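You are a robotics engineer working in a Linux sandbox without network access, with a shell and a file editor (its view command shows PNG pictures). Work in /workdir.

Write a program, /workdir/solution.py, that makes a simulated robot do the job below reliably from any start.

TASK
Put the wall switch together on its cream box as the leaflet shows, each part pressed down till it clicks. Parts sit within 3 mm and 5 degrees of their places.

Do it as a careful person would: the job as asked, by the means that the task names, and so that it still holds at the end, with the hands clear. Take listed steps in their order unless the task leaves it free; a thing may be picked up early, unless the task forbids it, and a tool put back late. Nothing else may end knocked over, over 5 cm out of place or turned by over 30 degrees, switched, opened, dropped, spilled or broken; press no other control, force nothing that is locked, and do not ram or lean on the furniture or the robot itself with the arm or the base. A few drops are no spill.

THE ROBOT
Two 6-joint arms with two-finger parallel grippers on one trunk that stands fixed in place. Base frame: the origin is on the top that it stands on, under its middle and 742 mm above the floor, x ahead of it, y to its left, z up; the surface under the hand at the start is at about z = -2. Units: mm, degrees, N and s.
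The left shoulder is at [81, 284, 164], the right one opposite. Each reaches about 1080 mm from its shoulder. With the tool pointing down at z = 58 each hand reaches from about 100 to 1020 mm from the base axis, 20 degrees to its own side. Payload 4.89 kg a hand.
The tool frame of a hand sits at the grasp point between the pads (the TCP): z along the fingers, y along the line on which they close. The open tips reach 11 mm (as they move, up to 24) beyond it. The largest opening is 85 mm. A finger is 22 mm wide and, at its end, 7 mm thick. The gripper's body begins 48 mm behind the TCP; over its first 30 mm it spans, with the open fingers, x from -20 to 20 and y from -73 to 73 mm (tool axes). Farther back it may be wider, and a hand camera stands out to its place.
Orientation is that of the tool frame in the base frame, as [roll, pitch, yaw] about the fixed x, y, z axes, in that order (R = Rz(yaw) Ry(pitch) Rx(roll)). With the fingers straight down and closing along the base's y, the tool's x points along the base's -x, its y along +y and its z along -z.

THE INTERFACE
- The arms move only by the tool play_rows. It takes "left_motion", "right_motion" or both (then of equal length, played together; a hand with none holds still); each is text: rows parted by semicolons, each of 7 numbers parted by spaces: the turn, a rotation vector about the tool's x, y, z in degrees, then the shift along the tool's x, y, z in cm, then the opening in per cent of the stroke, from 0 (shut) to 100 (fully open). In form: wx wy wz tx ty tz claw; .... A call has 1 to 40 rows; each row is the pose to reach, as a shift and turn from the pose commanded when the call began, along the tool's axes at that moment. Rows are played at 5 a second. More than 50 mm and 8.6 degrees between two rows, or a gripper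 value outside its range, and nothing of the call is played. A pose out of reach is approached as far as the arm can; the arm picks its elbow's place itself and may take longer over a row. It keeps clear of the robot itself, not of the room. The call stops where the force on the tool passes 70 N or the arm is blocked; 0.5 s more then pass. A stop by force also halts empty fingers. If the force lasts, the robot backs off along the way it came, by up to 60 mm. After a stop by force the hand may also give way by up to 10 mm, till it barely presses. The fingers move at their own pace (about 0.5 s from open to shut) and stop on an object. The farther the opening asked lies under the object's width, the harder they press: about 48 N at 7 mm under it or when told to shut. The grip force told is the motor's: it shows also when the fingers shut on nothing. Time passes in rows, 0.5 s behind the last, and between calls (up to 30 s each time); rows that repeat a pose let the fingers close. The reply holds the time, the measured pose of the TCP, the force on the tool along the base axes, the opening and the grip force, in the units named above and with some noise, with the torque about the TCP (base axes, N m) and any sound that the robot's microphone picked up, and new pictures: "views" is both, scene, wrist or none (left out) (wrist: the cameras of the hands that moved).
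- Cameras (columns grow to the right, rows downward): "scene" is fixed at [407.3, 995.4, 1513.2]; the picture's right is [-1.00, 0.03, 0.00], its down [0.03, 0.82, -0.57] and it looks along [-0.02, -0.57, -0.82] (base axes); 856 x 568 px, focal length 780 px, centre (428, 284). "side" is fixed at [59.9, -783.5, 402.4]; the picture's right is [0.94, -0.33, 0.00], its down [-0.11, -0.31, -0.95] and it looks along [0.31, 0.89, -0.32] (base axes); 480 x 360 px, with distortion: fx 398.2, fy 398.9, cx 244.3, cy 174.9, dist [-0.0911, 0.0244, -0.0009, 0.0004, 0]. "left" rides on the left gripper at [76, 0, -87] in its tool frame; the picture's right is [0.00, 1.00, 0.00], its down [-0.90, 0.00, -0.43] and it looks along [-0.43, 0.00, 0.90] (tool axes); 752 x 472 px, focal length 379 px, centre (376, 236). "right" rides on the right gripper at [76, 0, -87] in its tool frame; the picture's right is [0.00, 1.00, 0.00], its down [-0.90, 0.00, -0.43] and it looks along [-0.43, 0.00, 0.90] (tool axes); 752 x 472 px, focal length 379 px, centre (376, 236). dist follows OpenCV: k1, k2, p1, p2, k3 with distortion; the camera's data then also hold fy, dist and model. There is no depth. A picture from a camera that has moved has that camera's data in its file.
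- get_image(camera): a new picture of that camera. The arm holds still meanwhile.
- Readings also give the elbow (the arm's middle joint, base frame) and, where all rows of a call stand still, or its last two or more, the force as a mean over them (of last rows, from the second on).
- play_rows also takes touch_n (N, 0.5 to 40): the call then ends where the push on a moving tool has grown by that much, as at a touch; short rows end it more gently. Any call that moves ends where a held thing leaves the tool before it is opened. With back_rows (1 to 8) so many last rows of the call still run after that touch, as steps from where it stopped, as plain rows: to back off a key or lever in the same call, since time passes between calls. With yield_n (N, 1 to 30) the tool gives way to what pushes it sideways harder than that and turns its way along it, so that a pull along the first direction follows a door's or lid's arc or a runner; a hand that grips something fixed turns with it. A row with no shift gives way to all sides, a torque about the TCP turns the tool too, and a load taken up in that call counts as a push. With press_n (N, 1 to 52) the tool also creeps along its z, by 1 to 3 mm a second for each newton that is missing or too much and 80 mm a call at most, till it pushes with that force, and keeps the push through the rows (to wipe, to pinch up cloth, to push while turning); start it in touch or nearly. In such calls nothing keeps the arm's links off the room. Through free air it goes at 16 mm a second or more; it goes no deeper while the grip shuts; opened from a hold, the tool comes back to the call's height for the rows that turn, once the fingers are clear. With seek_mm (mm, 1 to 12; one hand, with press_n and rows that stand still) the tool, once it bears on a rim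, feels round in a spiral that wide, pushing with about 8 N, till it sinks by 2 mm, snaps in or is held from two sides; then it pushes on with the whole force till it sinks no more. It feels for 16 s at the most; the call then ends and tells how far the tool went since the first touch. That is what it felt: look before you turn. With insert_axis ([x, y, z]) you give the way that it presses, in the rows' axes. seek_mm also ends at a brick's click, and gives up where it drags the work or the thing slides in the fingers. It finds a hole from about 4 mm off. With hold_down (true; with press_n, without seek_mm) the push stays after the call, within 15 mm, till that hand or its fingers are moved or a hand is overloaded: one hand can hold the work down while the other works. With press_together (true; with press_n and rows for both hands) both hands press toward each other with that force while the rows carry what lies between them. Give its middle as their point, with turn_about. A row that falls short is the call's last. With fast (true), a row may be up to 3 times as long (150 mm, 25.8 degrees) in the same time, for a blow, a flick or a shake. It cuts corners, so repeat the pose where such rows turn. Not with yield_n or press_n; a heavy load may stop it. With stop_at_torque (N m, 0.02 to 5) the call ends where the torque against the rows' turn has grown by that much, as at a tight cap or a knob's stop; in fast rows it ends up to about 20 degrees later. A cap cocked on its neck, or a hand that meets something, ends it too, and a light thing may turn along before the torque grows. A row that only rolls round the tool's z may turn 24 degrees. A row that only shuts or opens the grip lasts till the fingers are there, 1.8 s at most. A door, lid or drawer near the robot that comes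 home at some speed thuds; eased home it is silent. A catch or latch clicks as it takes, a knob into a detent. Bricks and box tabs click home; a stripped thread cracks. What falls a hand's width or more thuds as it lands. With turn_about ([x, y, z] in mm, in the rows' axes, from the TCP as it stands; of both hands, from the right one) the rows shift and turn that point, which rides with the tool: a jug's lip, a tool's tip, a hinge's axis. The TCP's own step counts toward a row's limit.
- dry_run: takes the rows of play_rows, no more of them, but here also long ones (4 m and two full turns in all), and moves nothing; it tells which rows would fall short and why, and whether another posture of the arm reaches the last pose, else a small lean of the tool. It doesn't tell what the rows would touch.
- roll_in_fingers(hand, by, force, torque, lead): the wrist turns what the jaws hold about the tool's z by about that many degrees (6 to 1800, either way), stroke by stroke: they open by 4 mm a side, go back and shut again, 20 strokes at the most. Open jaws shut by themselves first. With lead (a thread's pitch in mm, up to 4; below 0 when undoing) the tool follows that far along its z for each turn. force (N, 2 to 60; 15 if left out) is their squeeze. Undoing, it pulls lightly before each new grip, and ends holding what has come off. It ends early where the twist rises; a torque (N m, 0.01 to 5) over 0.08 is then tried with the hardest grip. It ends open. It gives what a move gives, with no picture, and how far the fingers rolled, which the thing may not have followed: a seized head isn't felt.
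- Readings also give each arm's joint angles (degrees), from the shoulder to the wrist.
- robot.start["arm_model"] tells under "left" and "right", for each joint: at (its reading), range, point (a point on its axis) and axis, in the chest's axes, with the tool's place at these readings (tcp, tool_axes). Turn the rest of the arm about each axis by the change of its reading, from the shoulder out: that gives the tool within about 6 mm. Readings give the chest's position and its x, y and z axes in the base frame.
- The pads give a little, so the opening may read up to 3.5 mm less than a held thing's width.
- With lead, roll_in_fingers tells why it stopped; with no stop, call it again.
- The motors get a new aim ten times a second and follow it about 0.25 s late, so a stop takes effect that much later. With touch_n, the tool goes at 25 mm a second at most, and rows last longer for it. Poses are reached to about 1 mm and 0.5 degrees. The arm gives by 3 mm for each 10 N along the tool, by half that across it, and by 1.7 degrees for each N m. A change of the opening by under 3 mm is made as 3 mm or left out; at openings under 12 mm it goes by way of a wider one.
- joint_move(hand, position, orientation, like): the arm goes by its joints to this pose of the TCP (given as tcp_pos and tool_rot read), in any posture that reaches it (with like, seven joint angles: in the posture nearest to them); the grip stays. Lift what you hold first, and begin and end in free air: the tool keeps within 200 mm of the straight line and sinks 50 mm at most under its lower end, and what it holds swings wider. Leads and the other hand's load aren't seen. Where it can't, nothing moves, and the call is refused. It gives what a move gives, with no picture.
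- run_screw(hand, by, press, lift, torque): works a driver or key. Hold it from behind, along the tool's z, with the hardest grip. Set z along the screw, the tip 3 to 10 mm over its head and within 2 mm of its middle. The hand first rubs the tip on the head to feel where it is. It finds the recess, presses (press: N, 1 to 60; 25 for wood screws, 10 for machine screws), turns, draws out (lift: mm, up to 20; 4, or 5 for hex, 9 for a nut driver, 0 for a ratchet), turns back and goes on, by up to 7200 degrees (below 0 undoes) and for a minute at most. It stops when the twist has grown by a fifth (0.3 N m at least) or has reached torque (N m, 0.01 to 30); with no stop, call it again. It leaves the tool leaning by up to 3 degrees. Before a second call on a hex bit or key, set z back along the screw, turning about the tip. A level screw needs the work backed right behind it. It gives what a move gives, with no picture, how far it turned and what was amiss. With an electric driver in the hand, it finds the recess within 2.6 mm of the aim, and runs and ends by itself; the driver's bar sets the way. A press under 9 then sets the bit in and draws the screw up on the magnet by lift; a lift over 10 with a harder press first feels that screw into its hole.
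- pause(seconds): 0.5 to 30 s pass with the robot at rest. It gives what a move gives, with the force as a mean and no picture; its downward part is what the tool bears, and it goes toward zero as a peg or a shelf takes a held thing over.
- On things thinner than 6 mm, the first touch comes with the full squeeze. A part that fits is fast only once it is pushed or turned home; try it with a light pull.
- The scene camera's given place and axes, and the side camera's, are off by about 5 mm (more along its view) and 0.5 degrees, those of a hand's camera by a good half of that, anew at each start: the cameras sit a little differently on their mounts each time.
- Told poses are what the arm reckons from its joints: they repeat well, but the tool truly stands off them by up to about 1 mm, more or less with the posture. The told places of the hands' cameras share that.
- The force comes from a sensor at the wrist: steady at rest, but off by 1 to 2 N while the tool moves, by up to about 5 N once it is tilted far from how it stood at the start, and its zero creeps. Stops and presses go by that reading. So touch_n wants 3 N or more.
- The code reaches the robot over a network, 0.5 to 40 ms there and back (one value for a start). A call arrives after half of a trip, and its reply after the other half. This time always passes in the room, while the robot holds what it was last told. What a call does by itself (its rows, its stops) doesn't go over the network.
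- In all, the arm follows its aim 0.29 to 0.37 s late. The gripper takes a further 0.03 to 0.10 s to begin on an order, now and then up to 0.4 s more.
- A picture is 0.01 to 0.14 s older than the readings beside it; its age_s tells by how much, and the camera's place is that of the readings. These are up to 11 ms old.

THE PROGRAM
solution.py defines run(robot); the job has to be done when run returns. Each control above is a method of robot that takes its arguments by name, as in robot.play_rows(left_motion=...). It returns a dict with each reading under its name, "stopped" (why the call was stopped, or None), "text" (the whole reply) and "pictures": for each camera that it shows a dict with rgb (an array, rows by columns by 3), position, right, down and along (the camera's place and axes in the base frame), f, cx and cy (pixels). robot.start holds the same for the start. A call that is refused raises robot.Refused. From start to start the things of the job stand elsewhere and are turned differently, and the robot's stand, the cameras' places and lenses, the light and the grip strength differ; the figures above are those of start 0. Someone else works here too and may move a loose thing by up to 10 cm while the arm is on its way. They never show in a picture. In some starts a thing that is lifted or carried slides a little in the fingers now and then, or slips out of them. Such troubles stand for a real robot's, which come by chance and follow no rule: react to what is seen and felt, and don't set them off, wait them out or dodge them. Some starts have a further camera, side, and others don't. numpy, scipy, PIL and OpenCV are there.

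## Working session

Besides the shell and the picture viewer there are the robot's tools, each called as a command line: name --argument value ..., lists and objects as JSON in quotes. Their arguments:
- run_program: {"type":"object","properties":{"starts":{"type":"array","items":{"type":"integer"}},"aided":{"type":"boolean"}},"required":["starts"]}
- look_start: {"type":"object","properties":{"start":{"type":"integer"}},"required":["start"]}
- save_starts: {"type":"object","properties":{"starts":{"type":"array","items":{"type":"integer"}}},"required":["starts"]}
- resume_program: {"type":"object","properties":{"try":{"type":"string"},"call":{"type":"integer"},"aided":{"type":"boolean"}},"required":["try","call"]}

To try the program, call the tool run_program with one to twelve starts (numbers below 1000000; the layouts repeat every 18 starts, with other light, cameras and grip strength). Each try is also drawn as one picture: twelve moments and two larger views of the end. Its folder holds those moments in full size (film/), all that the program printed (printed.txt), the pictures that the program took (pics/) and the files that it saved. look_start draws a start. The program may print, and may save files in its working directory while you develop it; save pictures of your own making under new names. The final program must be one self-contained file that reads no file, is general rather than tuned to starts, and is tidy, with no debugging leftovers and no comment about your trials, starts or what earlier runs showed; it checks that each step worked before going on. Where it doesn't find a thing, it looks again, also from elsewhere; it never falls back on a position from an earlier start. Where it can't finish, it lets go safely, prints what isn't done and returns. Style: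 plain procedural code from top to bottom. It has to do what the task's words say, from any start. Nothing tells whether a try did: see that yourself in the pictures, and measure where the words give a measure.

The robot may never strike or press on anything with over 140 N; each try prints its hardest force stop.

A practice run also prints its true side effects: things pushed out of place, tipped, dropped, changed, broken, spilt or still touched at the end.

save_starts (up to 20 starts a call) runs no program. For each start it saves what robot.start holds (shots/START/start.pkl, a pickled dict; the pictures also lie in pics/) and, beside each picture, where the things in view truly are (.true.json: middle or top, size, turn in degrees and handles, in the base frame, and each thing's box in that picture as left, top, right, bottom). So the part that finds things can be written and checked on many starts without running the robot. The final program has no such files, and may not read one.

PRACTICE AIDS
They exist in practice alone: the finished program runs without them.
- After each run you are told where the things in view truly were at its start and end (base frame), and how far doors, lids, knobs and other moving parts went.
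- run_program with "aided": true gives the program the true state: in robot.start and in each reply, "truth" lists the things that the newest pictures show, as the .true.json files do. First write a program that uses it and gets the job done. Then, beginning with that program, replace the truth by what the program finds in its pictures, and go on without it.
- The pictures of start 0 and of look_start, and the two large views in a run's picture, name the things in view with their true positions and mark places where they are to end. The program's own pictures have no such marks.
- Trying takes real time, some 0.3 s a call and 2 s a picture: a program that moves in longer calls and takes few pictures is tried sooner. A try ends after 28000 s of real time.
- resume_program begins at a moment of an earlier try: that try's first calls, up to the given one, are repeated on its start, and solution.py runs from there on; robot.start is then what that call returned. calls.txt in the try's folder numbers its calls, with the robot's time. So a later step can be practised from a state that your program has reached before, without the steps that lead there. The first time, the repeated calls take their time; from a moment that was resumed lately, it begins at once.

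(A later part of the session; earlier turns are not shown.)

View /workdir/dev/m1.png

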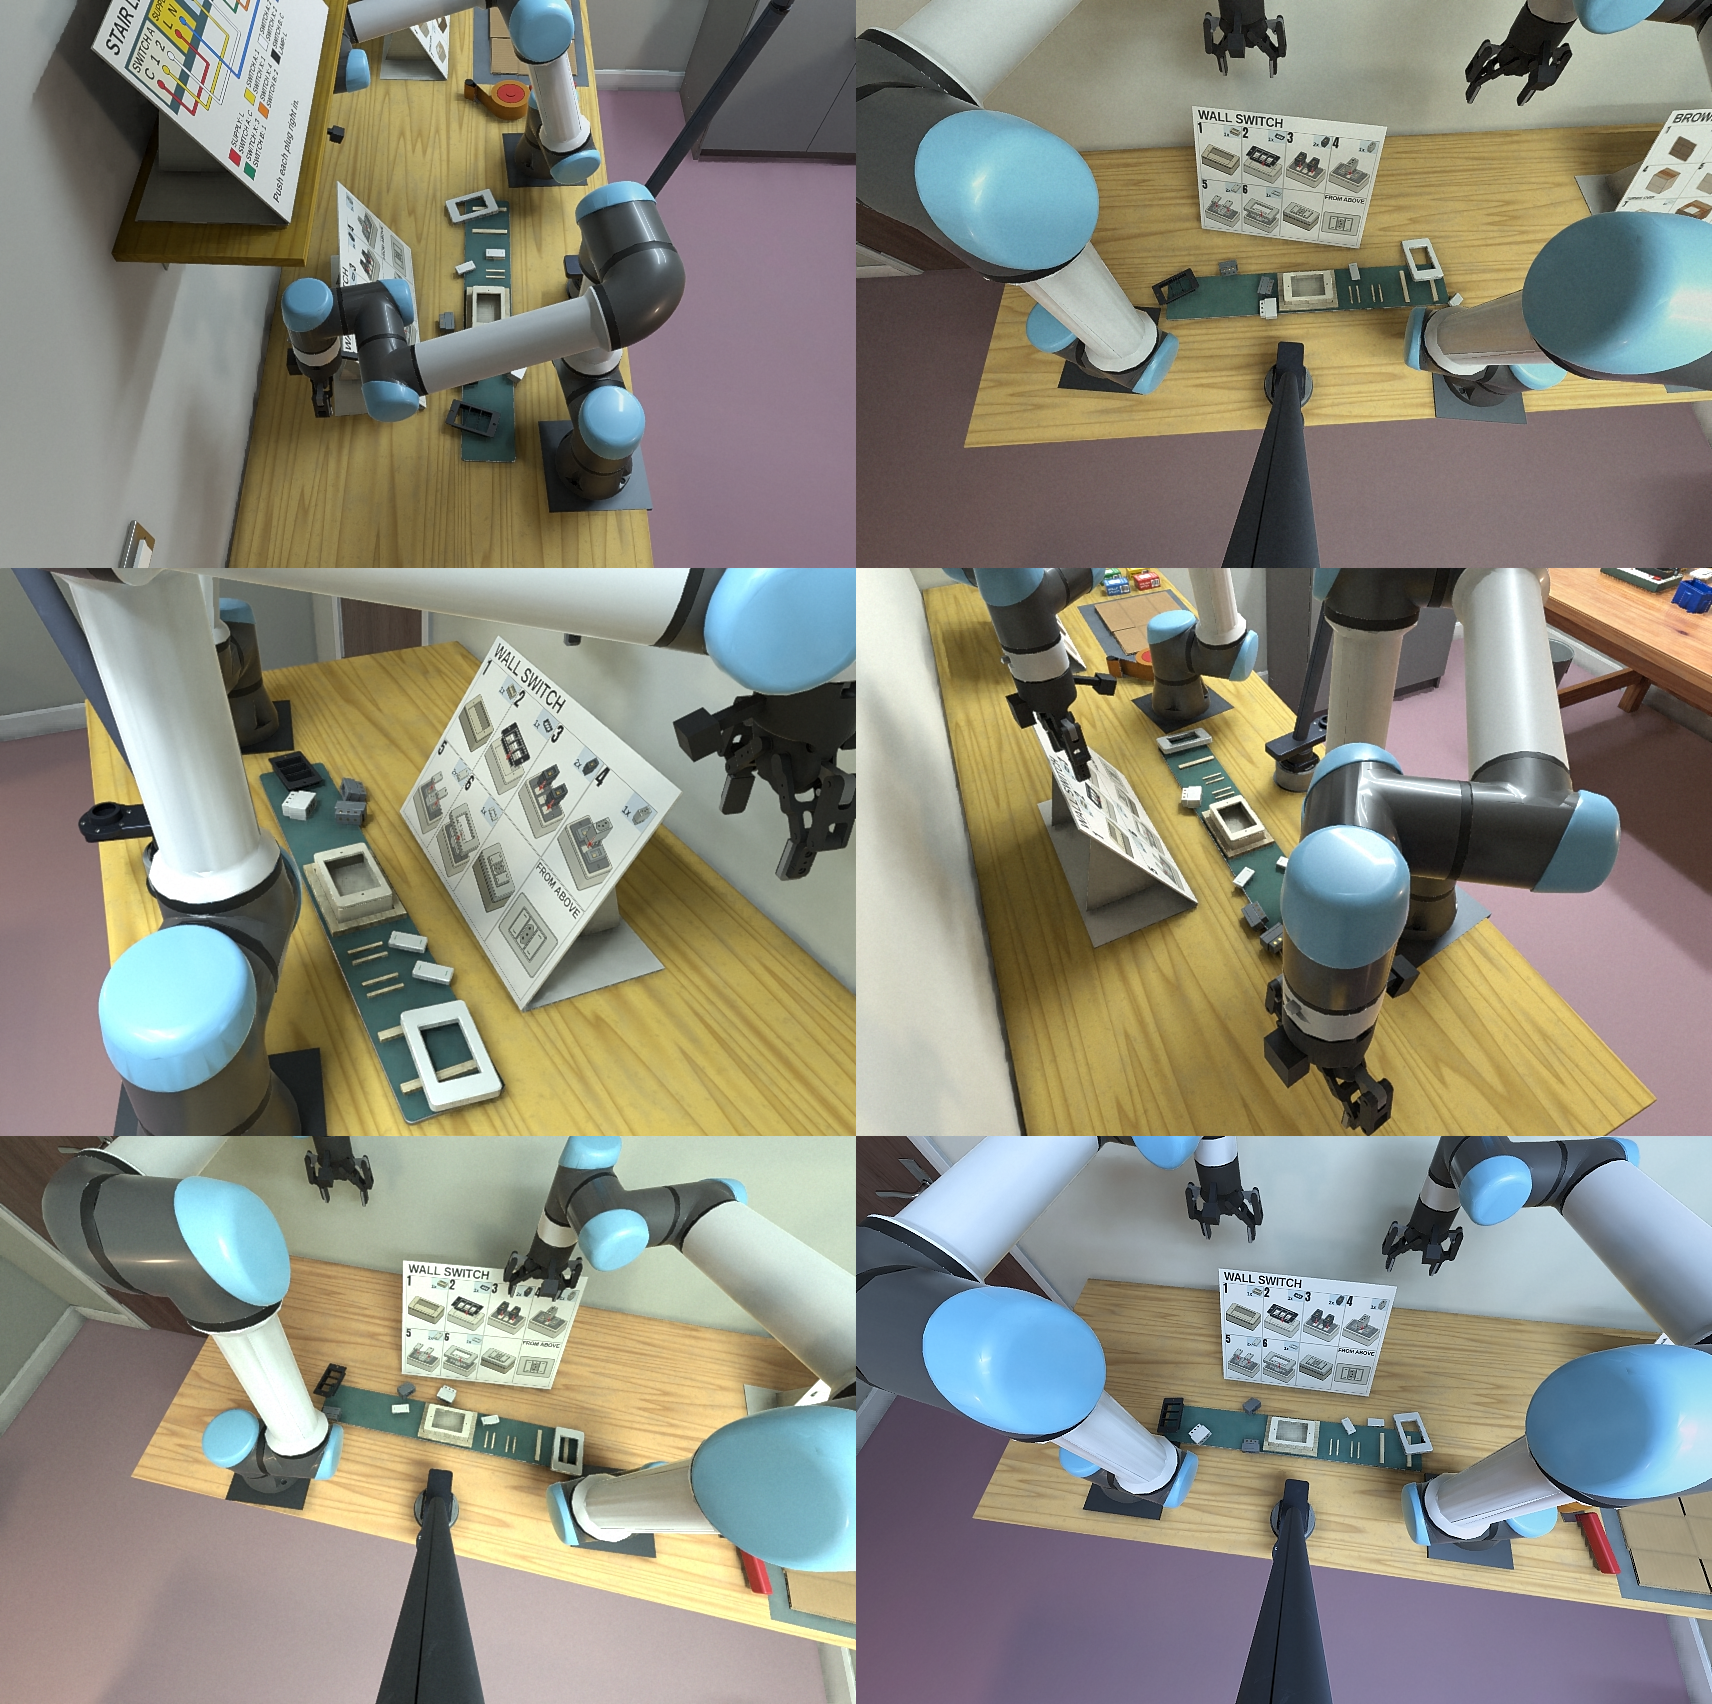

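View /workdir/dev/m2.png

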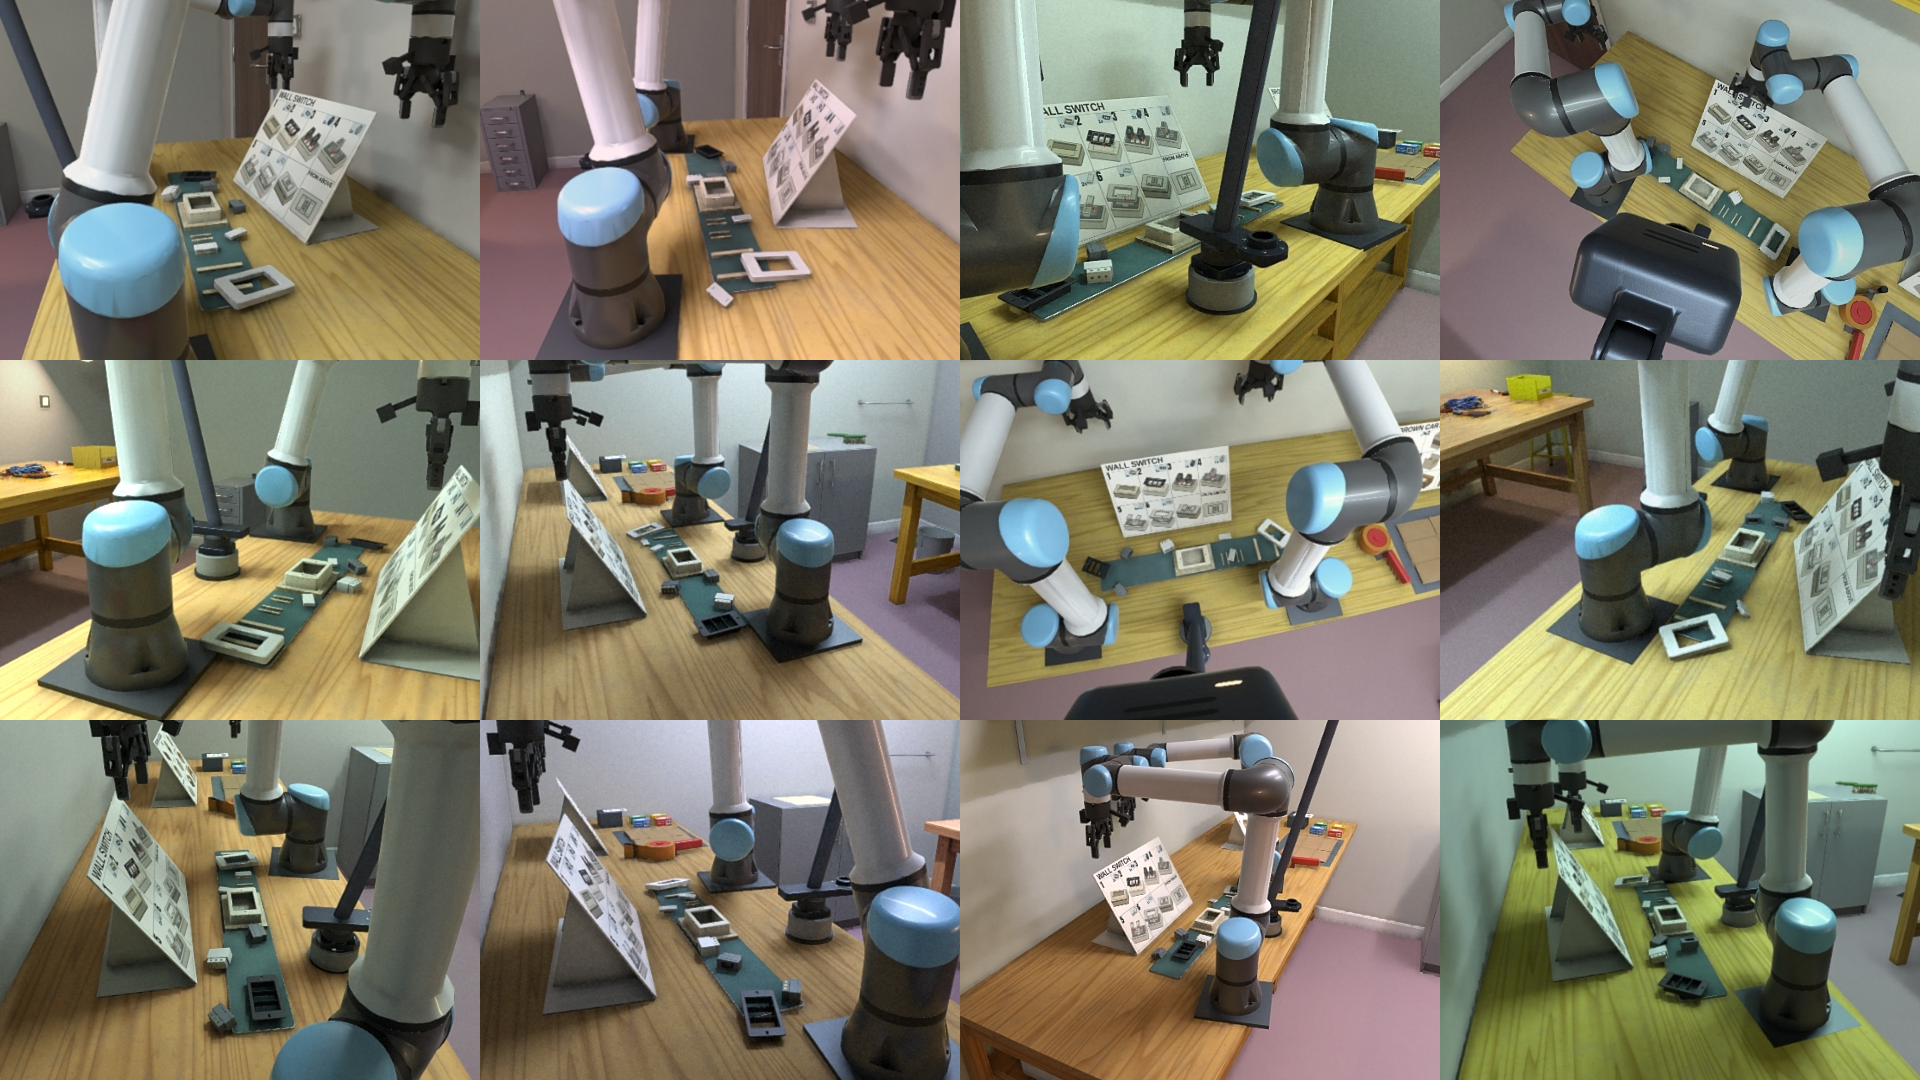

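```bash
cd /workdir; cat > dev/lib0.py <<'EOF'
import numpy as np, pickle
from scipy.spatial.transform import Rotation as Rot

DOWN = np.array([[-1.,0,0],[0,1,0],[0,0,-1]])
def Rz(a): return Rot.from_euler('z',a,degrees=True).as_matrix()
def Ry(a): return Rot.from_euler('y',a,degrees=True).as_matrix()
def Rx(a): return Rot.from_euler('x',a,degrees=True).as_matrix()
S={}
def pose(hand):
    r=S['r']
    return np.array(r[hand+'_tcp_pos'],float), Rot.from_euler('xyz',r[hand+'_tool_rot'],degrees=True).as_matrix()
def init(robot):
    S['robot']=robot; S['r']=dict(robot.start); S['claw']={'left':100,'right':100}
def note(r):
    S['r'].update(r); return r
def move(hand,p,R=None,claw=None,step=40,turn=8,hold=0,views=None,**kw):
    p0,R0=pose(hand)
    if R is None: R=R0
    if claw is None: claw=S['claw'][hand]
    S['claw'][hand]=claw
    w=Rot.from_matrix(R0.T@R).as_rotvec(degrees=True); t=R0.T@(np.array(p,float)-p0)
    n=int(max(1,np.ceil(max(np.linalg.norm(w)/turn,np.linalg.norm(t)/step))))
    rows=[list(w*k/n)+list(t*k/n/10)+[claw] for k in list(range(1,n+1))+[n]*hold]
    txt='; '.join(' '.join('%.3f'%v for v in r) for r in rows)
    a={hand+'_motion':txt}; a.update(kw)
    if views: a['views']=views
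    r=note(S['robot'].play_rows(**a))
    p1,R1=pose(hand)
    print('move',hand,np.round(p,1),'err',np.round(p1-p,1),np.round(Rot.from_matrix(R.T@R1).as_rotvec(degrees=True),1),r['stopped'],r[hand+'_joint angles'],'t',r['clock'])
    return r
CAM=np.array([76,0,-87.]); ALONG=np.array([-0.43,0,0.903])
def look(hand,target,R,dist):
    c=np.array(target)-dist*(R@ALONG)
    return move(hand,c-R@CAM,R,hold=1,views='wrist')
EOF
cat dev/lib0.py > solution.py; cat >> solution.py <<'EOF'
def run(robot):
    init(robot)
    print(robot.start.get('truth'))
    print([a for a in dir(robot) if not a.startswith('_')])
    p,R=pose('right'); move('right',[p[0],p[1],360],DOWN); r=move('right',[330,-420,330],DOWN)
    print(r['text'])
    p,R=pose('left'); move('left',[p[0],p[1],360],DOWN); move('left',[300,200,360],DOWN)
    R=Rz(3)@Ry(-35)@DOWN
    look('left',[490,81,135],R,300)
    for y in (185,-20):
        look('left',[510,y,180],R,175)
    for y in (-20,185):
        look('left',[445,y,70],R,175)
    move('left',[280,200,200],DOWN)
    r=look('left',[260,250,6],DOWN,300)
    print(r['text']); print(r.keys())
    look('left',[296,321,14],DOWN,160)
    look('left',[302,222,17],DOWN,160)
    look('left',[197,208,17],DOWN,160)
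    look('left',[240,50,40],DOWN,160)
    look('left',[260,50,6],DOWN,300)
    move('left',[300,400,300],DOWN)
    look('right',[250,-180,6],DOWN,300)
    look('right',[260,-251,14],DOWN,160)
    look('right',[250,-85,14],DOWN,160)
    robot.get_image(camera='side')
    robot.get_image(camera='scene')
EOF
```

```text
(no output)
```

run_program --starts '[0]' --aided true

```text
start 0: the program ran to its end; ended at 36 s after 22 calls; force stops 0; side effects: none; picture: runs/002_start0/film.png
truly, at the start (base frame, mm): support frame middle [296.0, 321.0, 14.0], turned -21.0 degrees; switch mechanism middle [339.0, 81.0, 9.0], turned 1.0 degrees; switch mechanism middle [302.0, 222.0, 17.0], turned -75.0 degrees; slim outlet insert middle [197.0, 208.0, 16.0], turned 176.0 degrees; rocker key middle [288.0, -65.0, 12.0], turned 112.0 degrees; rocker key middle [214.0, -103.0, 12.0], turned -94.0 degrees; cover plate middle [260.0, -251.0, 14.0], turned 14.0 degrees; wall switch leaflet middle [499.0, 81.0, 130.0], turned -87.0 degrees
truly, at the end (base frame, mm): support frame middle [296.0, 321.0, 14.0], turned -21.0 degrees; switch mechanism middle [339.0, 81.0, 9.0], turned 1.0 degrees; switch mechanism middle [302.0, 222.0, 17.0], turned -75.0 degrees; slim outlet insert middle [197.0, 208.0, 16.0], turned 176.0 degrees; rocker key middle [288.0, -65.0, 12.0], turned 112.0 degrees; rocker key middle [214.0, -103.0, 12.0], turned -94.0 degrees; cover plate middle [343.0, -252.0, 8.0], turned 18.0 degrees; surface box middle [245.0, 65.0, 24.0], turned -94.0 degrees; wall switch board middle [245.0, 65.0, 7.0], turned -94.0 degrees; wall switch leaflet middle [499.0, 81.0, 130.0], turned -87.0 degrees
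  -0.3] None [19.2, -28.1, 0.0, 132.4, 104.3, 89.8, 19.5] t 18.3
move left [207.  250.  189.9] err [ 0.4 -0.6 -0.3] [-0.2 -0.   0.2] None [12.9, -46.7, 0.0, 140.2, 93.4, 90.2, 12.7] t 19.7
clock: 19.7
left_tcp_pos: [207.4, 249.4, 189.6]
left_tool_rot: [179.8, 0.0, 179.8]
left_ft_force: [0.0, 0.0, 0.3]
left_moment: [0.01, -0.01, -0.01]
left_gripper_width: 85.2
left_grasp_force: 0.0
left_joint angles: [12.9, -46.7, 0.0, 140.2, 93.4, 90.2, 12.7]
left_elbow: [-243.0, 482.0, 455.9]
right_tcp_pos: [329.8, -418.7, 329.7]
right_tool_rot: [-180.0, 0.0, -179.9]
right_ft_force: [-0.2, -0.2, 0.3]
right_moment: [0.05, -0.02, -0.01]
right_gripper_width: 85.2
right_grasp_force: 0.0
right_joint angles: [-29.4, -36.4, 0.0, 116.8, 80.4, 90.0, -29.5]
right_elbow: [-155.9, -290.1, 505.9]
left joints allow a turn about the tool's z of: [180.0, -160.0]
chest position: [-0.1, 0.0, 164.0]
chest axes: [[1.0, 0.0001, 0.0], [-0.0001, 1.0, 0.0], [0.0, 0.0, 1.0]]
dict_keys(['stopped', 'text', 'clock', 'left_tcp_pos', 'left_tool_rot', 'left_ft_force', 'left_moment', 'left_gripper_width', 'left_grasp_force', 'left_joint angles', 'left_elbow', 'right_tcp_pos', 'right_tool_rot', 'right_ft_force', 'right_moment', 'right_gripper_width', 'right_grasp_force', 'right_joint angles', 'right_elbow', "left joints allow a turn about the tool's z of", 'chest position', 'chest axes', 'truth', 'pictures'])
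move left [303.2 321.   71.5] err [-0.2  0.3 -0.1] [ 0.   0.1 -0.2] None [-8.6, -26.9, 0.0, 152.7, 125.7, 90.0, -8.4] t 21.5
move left [309.2 222.   74.5] err [-0.3 -0.2  0.2] [0.  0.  0.2] None [13.6, -14.4, 0.0, 145.7, 131.3, 90.0, 13.4] t 22.9
move left [204.2 208.   74.5] err [0.  0.6 0.2] [-0.  -0.1 -0.3] None [24.2, -29.3, 0.0, 153.1, 123.9, 90.0, 24.5] t 24.4
move left [247.2  50.   97.5] err [-0.2 -0.6  0.1] [-0.   0.1  0.2] None [44.4, -1.3, 0.0, 130.8, 129.5, 89.9, 44.2] t 26.3
move left [207.   50.  189.9] err [-0.5  0.1 -0.2] [0.1 0.  0.2] None [48.7, -12.0, 0.0, 124.2, 112.2, 90.0, 48.5] t 27.7
move left [300 400 300] err [-1.1  0.2  0.2] [ 0.3 -0.  -0.2] None [-29.6, -42.7, 0.0, 123.0, 80.2, 89.7, -29.4] t 30.4
move right [ 197.  -180.   189.9] err [ 0.1 -0.6  0.4] [ 0.1 -0.  -0. ] None [31.3, -34.7, 0.0, 136.7, 102.0, 90.1, 31.2] t 32.8
move right [ 267.2 -251.    71.5] err [-0.7  0.5  0.4] [-0.   0.2  0.4] None [9.2, -25.5, 0.0, 152.1, 126.4, 90.0, 9.6] t 34.4
move right [257.2 -85.   71.5] err [-0.1  0.  -0.3] [-0.  -0.1 -0.1] None [39.4, -1.9, 0.0, 136.6, 134.8, 90.0, 39.3] t 36.2
```

```bash
cd /workdir; ls runs/002_start0 runs/002_start0/pics; cat runs/002_start0/calls.txt | cut -c1-200 | head -30; grep -E "^move|^\[" runs/002_start0/printed.txt | cut -c1-400 | head -14
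```

```text
runs/002_start0:
calls.txt
film
film.png
pics
printed.txt
solution.py

runs/002_start0/pics:
000_left.json
000_left.png
000_right.json
000_right.png
000_scene.json
000_scene.png
000_side.json
000_side.png
006_left.json
006_left.png
007_left.json
007_left.png
009_left.json
009_left.png
010_left.json
010_left.png
011_left.json
011_left.png
014_left.json
014_left.png
015_left.json
015_left.png
016_left.json
016_left.png
018_left.json
018_left.png
019_left.json
019_left.png
020_left.json
020_left.png
023_right.json
023_right.png
024_right.json
024_right.png
025_right.json
025_right.png
027_side.json
027_side.png
028_scene.json
028_scene.png
1 1.3 s play_rows
2 3.9 s play_rows
3 5.1 s play_rows
4 7.4 s play_rows
5 9.2 s play_rows
6 11.0 s play_rows
7 13.1 s play_rows
8 14.7 s play_rows
9 16.7 s play_rows
10 18.3 s play_rows
11 19.7 s play_rows
12 21.5 s play_rows
13 22.9 s play_rows
14 24.4 s play_rows
15 26.3 s play_rows
16 27.7 s play_rows
17 30.4 s play_rows
18 32.8 s play_rows
19 34.4 s play_rows
20 36.2 s play_rows
21 36.2 s get_image
22 36.2 s get_image
[{'name': 'support frame', 'centre': [296.0, 321.0, 14.0], 'size': [104.0, 58.0, 16.0], 'yaw': -21.0, 'tilt': 0, 'foot_top_z': [6.0, 22.0]}, {'name': 'switch mechanism', 'centre': [339.0, 81.0, 9.0], 'size': [22.0, 45.0, 32.0], 'yaw': 1.0, 'tilt': 90, 'foot_top_z': [-2.0, 20.0]}, {'name': 'switch mechanism', 'centre': [302.0, 222.0, 17.0], 'size': [22.0, 45.0, 32.0], 'yaw': -75.0, 'tilt': 90, 'foo
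['Refused', 'start']
move right [ 638.6 -168.4  360. ] err [-0.5 -0.1  0.5] [-0.  -0.1 -0.1] None [11.3, 17.1, 0.0, 68.2, 85.4, 90.0, 11.2] t 1.3
move right [ 330 -420  330] err [-0.6  1.4 -0.4] [-0.1 -0.2 -0.1] None [-29.7, -36.7, 0.0, 116.9, 80.4, 89.8, -29.8] t 3.9
move left [569.6 361.6 360. ] err [-0.4  0.   0.2] [-0.  -0.1 -0. ] None [-8.6, 0.4, 0.0, 87.7, 88.1, 90.0, -8.6] t 5.1
move left [300 200 360] err [0.  0.  0.4] [-0.1 -0.1 -0.1] None [18.3, -26.7, 0.0, 108.1, 81.4, 90.1, 18.3] t 7.4
move left [341.3  73.2 255.2] err [-0.8  0.3 -0.1] [0.1 0.3 0.2] None [47.4, -12.2, 0.0, 127.3, 138.9, 116.0, 44.5] t 9.2
move left [469.9 182.9 238.6] err [0.9 0.3 0.5] [-0.  -0.  -0.2] None [20.4, -11.2, 0.0, 131.5, 153.0, 103.2, 19.7] t 11.0
move left [469.9 -22.1 238.6] err [-0.2 -0.2 -0.4] [-0.1 -0.  -0.2] None [44.2, 10.1, 0.0, 108.7, 144.2, 115.0, 41.7] t 13.1
move left [404.9 -22.1 128.6] err [-0.2  0.4 -0. ] [ 0.3 -0.1  0.2] None [49.6, 15.7, 0.0, 121.2, 160.2, 117.0, 46.6] t 14.7
move left [404.9 182.9 128.6] err [-0.8 -0.8  0.2] [-0.  -0.1  0.1] None [25.3, -4.0, 0.0, 147.2, 175.0, 105.9, 23.7] t 16.7
move left [280 200 200] err [-0.1  0.6  0.4] [ 0.2 -0.  -0.3] None [19.2, -28.1, 0.0, 132.4, 104.3, 89.8, 19.5] t 18.3
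move left [207.  250.  189.9] err [ 0.4 -0.6 -0.3] [-0.2 -0.   0.2] None [12.9, -46.7, 0.0, 140.2, 93.4, 90.2, 12.7] t 19.7
move left [303.2 321.   71.5] err [-0.2  0.3 -0.1] [ 0.   0.1 -0.2] None [-8.6, -26.9, 0.0, 152.7, 125.7, 90.0, -8.4] t 21.5
```

View /workdir/runs/002_start0/film.png

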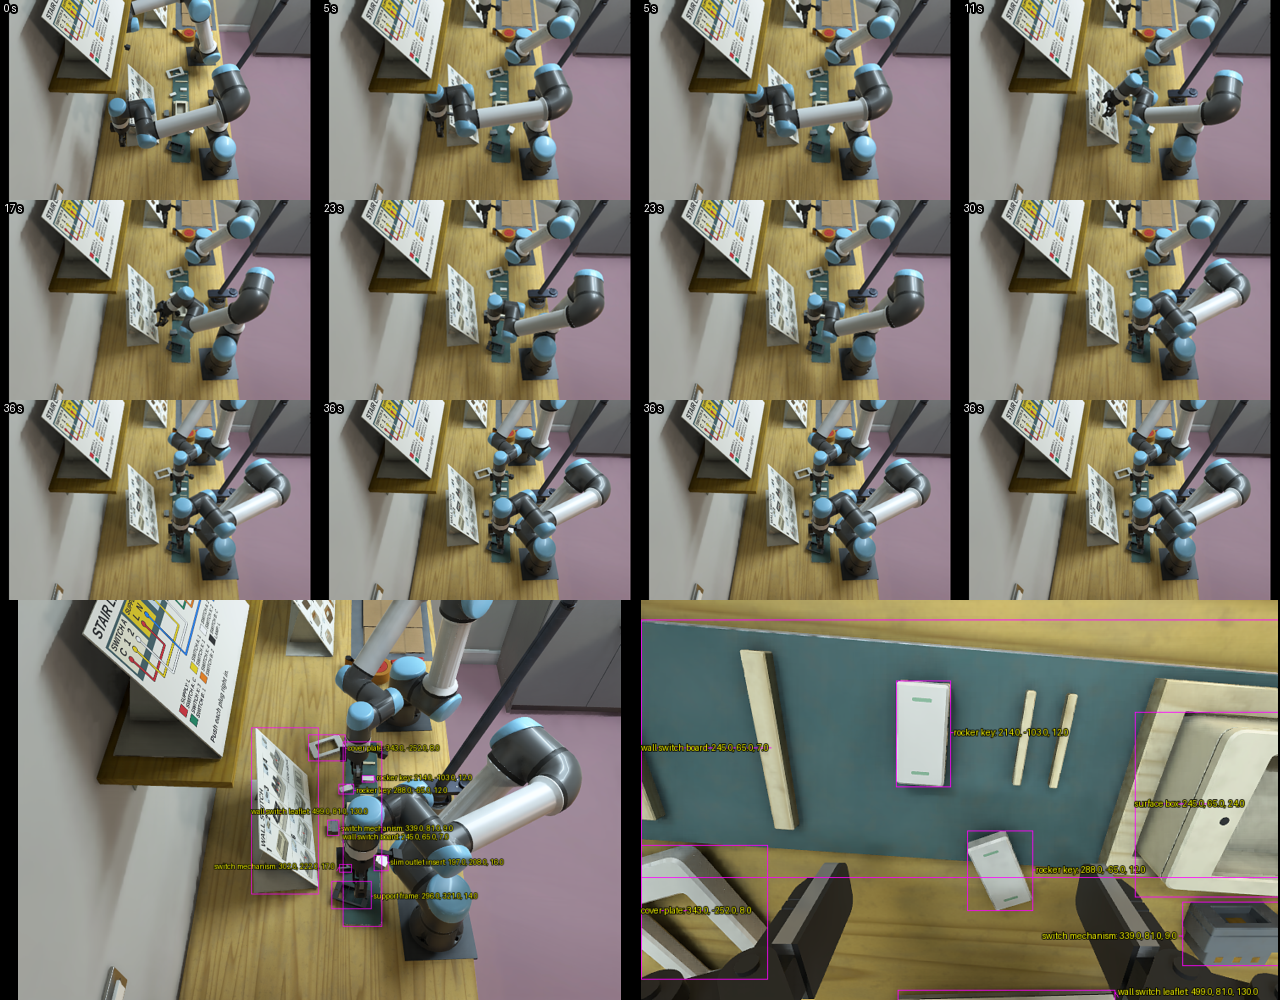

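```bash
cd /workdir; python3 -c "
import cv2, numpy as np
P='runs/002_start0/pics/'
ims=[cv2.imread(P+n+'.png')[::-1,::-1] for n in ['007_left','009_left','011_left','010_left']]
m=np.vstack([np.hstack(ims[i:i+2]) for i in (0,2)])
cv2.imwrite('dev/m1.png',cv2.resize(m,None,fx=1.3,fy=1.3,interpolation=cv2.INTER_CUBIC))
ims=[cv2.imread(P+n+'.png') for n in ['014_left','015_left','016_left','018_left','019_left','024_right']]
m=np.vstack([np.hstack(ims[i:i+2]) for i in (0,2,4)])
cv2.imwrite('dev/m2.png',m)
"
```

```text
(no output)
```

View /workdir/dev/m1.png

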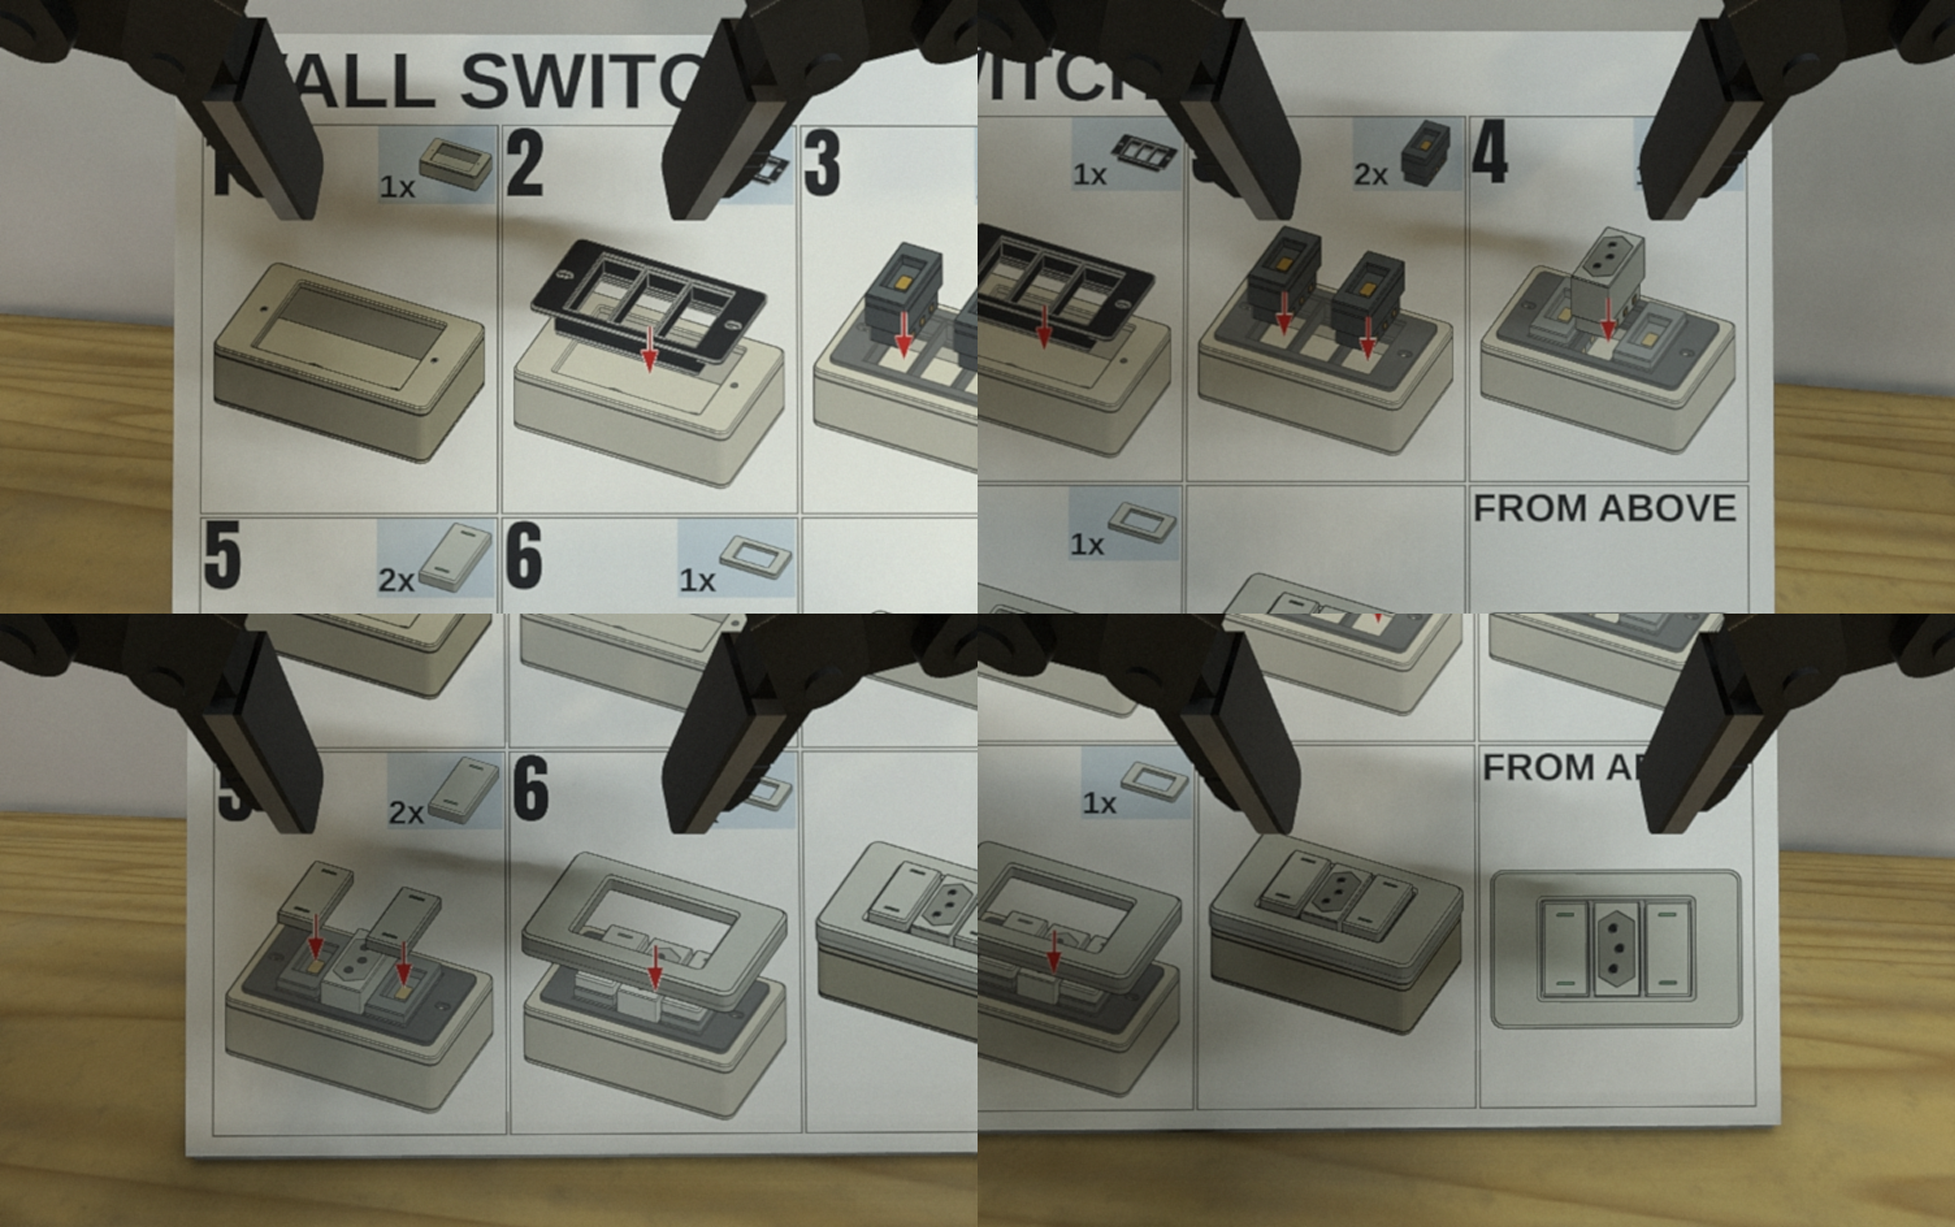

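View /workdir/dev/m2.png

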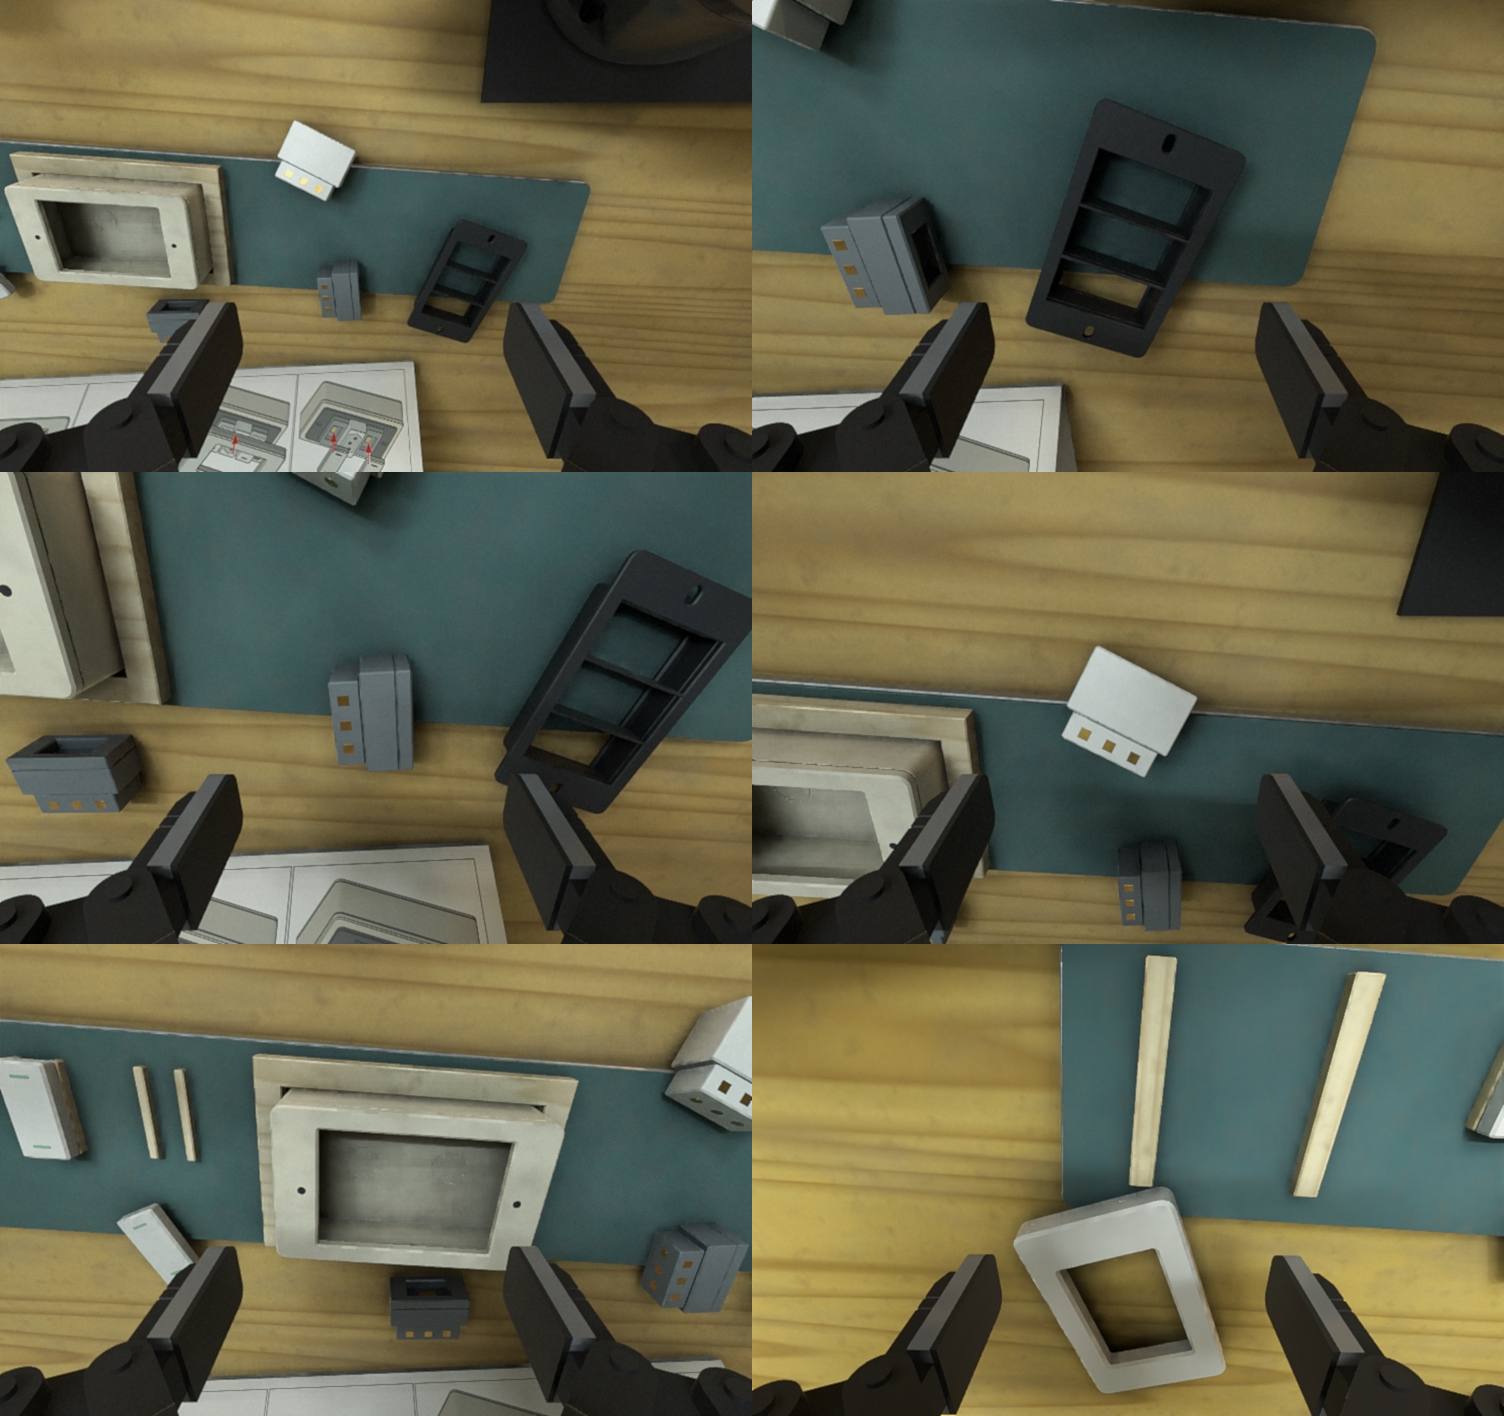

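```bash
cd /workdir
cat dev/lib0.py > solution.py; cat >> solution.py <<'EOF'
def run(robot):
    init(robot)
    p,R=pose('right'); move('right',[p[0],p[1],360],DOWN); r=move('right',[330,-300,330],DOWN)
    p,R=pose('left'); move('left',[p[0],p[1],360],DOWN); move('left',[280,150,360],DOWN)
    move('left',[260,120,110],DOWN)
    R=Rz(90)@Ry(-55)@DOWN
    move('right',[280,-200,260],Rz(90)@DOWN)
    look('right',[260,120,235],R,300)
    move('left',[260,120,110],Rz(90)@DOWN,hold=1); robot.get_image(camera='right')
    look('right',[260,120,150],R,220)
    for c in (87,68,53,26,0):
        r=move('left',[260,120,110],Rz(90)@DOWN,claw=c,hold=4,views='wrist'); robot.get_image(camera='right'); print(c,r['left_gripper_width'],r['left_tcp_pos'],r['left_tool_rot'])
    move('left',[260,120,110],DOWN,claw=0,hold=1); robot.get_image(camera='right')
    move('right',[330,-380,330],DOWN)
    move('left',[260,120,110],DOWN,claw=100,hold=1)
    for y in (-90,-45,0,45,90):
        look('left',[245,65,42],Rz(y)@DOWN,170)
    for y,t in ((90,20),(45,25),(0,25),(0,-15),(-45,25),(-90,20)):
        look('left',[245,65,42],Rz(y)@Ry(-t)@DOWN,170)
    for tgt in ([302,222,17],[197,208,17],[296,321,14]):
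        move('left',[270,200,120],DOWN)
        for y,t in ((-80,15),(0,20),(0,-10),(80,15)):
            look('left',tgt,Rz(y)@Ry(-t)@DOWN,160)
    move('left',[270,200,150],DOWN)
    r=robot.dry_run(left_motion='0 0 0 13 -47 13 100'); print(r)
    r=robot.dry_run(left_motion='0 0 0 13 10 13 100'); print(r)
    r=robot.dry_run(left_motion='0 0 0 22 -20 0 100; 0 0 0 27 -20 0 100'); print(r)
EOF
```

```text
(no output)
```

run_program --starts '[0]' --aided true

```text
start 0: the program ran to its end; ended at 99 s after 54 calls; force stops 0; side effects: none; picture: runs/003_start0/film.png
truly, at the start (base frame, mm): support frame middle [296.0, 321.0, 14.0], turned -21.0 degrees; switch mechanism middle [339.0, 81.0, 9.0], turned 1.0 degrees; switch mechanism middle [302.0, 222.0, 17.0], turned -75.0 degrees; slim outlet insert middle [197.0, 208.0, 16.0], turned 176.0 degrees; rocker key middle [288.0, -65.0, 12.0], turned 112.0 degrees; rocker key middle [214.0, -103.0, 12.0], turned -94.0 degrees; cover plate middle [260.0, -251.0, 14.0], turned 14.0 degrees; wall switch leaflet middle [499.0, 81.0, 130.0], turned -87.0 degrees
truly, at the end (base frame, mm): support frame middle [296.0, 321.0, 14.0], turned -21.0 degrees; switch mechanism middle [339.0, 81.0, 9.0], turned 1.0 degrees; switch mechanism middle [302.0, 222.0, 17.0], turned -75.0 degrees; slim outlet insert middle [197.0, 208.0, 16.0], turned 176.0 degrees; rocker key middle [288.0, -65.0, 12.0], turned 112.0 degrees; rocker key middle [214.0, -103.0, 12.0], turned -94.0 degrees; cover plate middle [260.0, -251.0, 14.0], turned 14.0 degrees; surface box middle [245.0, 65.0, 24.0], turned -94.0 degrees; wall switch board middle [245.0, 65.0, 7.0], turned -94.0 degrees; wall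 switch leaflet middle [499.0, 81.0, 130.0], turned -87.0 degrees; red tape gun middle [96.0, -627.0, 27.0], turned 6.0 degrees
op_z': [-2.0, 16.0]}, {'name': 'wall switch leaflet', 'centre': [499.0, 81.0, 130.0], 'size': [420.0, 193.0, 265.0], 'yaw': -87.0, 'tilt': 0, 'foot_top_z': [-2.0, 263.0]}, {'name': 'red tape gun', 'centre': [96.0, -627.0, 27.0], 'size': [307.0, 125.0, 58.0], 'yaw': 6.0, 'tilt': 0, 'foot_top_z': [-2.0, 56.0], 'handles': [[5.0, -653.0, 27.0]]}], 'pictures': {}}
{'stopped': None, 'text': "left hand would fall short: row 1, 2 (row 1: the arm would meet the robot's body; short by 34.0 mm and 0.0 degrees; no clear posture reaches the last pose from here; it does with the tool turned by [-21.0, 21.0, 0.0] degrees about the base axes)", 'left hand would fall short': "row 1, 2 (row 1: the arm would meet the robot's body; short by 34.0 mm and 0.0 degrees; no clear posture reaches the last pose from here; it does with the tool turned by [-21.0, 21.0, 0.0] degrees about the base axes)", 'truth': [{'name': 'support frame', 'centre': [296.0, 321.0, 14.0], 'size': [104.0, 58.0, 16.0], 'yaw': -21.0, 'tilt': 0, 'foot_top_z': [6.0, 22.0]}, {'name': 'switch mechanism', 'centre': [339.0, 81.0, 9.0], 'size': [22.0, 45.0, 32.0], 'yaw': 1.0, 'tilt': 90, 'foot_top_z': [-2.0, 20.0]}, {'name': 'switch mechanism', 'centre': [302.0, 222.0, 17.0], 'size': [22.0, 45.0, 32.0], 'yaw': -75.0, 'tilt': 90, 'foot_top_z': [6.0, 28.0]}, {'name': 'slim outlet insert', 'centre': [197.0, 208.0, 16.0], 'size': [22.0, 45.0, 39.0], 'yaw': 176.0, 'tilt': 106, 'foot_top_z': [-2.0, 35.0]}, {'name': 'rocker key', 'centre': [288.0, -65.0, 12.0], 'size': [22.0, 45.0, 13.0], 'yaw': 112.0, 'tilt': 0, 'foot_top_z': [6.0, 19.0]}, {'name': 'rocker key', 'centre': [214.0, -103.0, 12.0], 'size': [22.0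, 45.0, 13.0], 'yaw': -94.0, 'tilt': 0, 'foot_top_z': [6.0, 19.0]}, {'name': 'cover plate', 'centre': [260.0, -251.0, 14.0], 'size': [118.0, 74.0, 13.0], 'yaw': 14.0, 'tilt': 6, 'foot_top_z': [1.0, 27.0]}, {'name': 'surface box', 'centre': [245.0, 65.0, 24.0], 'size': [116.0, 72.0, 36.0], 'yaw': -94.0, 'tilt': 0, 'foot_top_z': [6.0, 42.0]}, {'name': 'wall switch board', 'centre': [245.0, 65.0, 7.0], 'size': [690.0, 110.0, 18.0], 'yaw': -94.0, 'tilt': 0, 'foot_top_z': [-2.0, 16.0]}, {'name': 'wall switch leaflet', 'centre': [499.0, 81.0, 130.0], 'size': [420.0, 193.0, 265.0], 'yaw': -87.0, 'tilt': 0, 'foot_top_z': [-2.0, 263.0]}, {'name': 'red tape gun', 'centre': [96.0, -627.0, 27.0], 'size': [307.0, 125.0, 58.0], 'yaw': 6.0, 'tilt': 0, 'foot_top_z': [-2.0, 56.0], 'handles': [[5.0, -653.0, 27.0]]}], 'pictures': {}}
```

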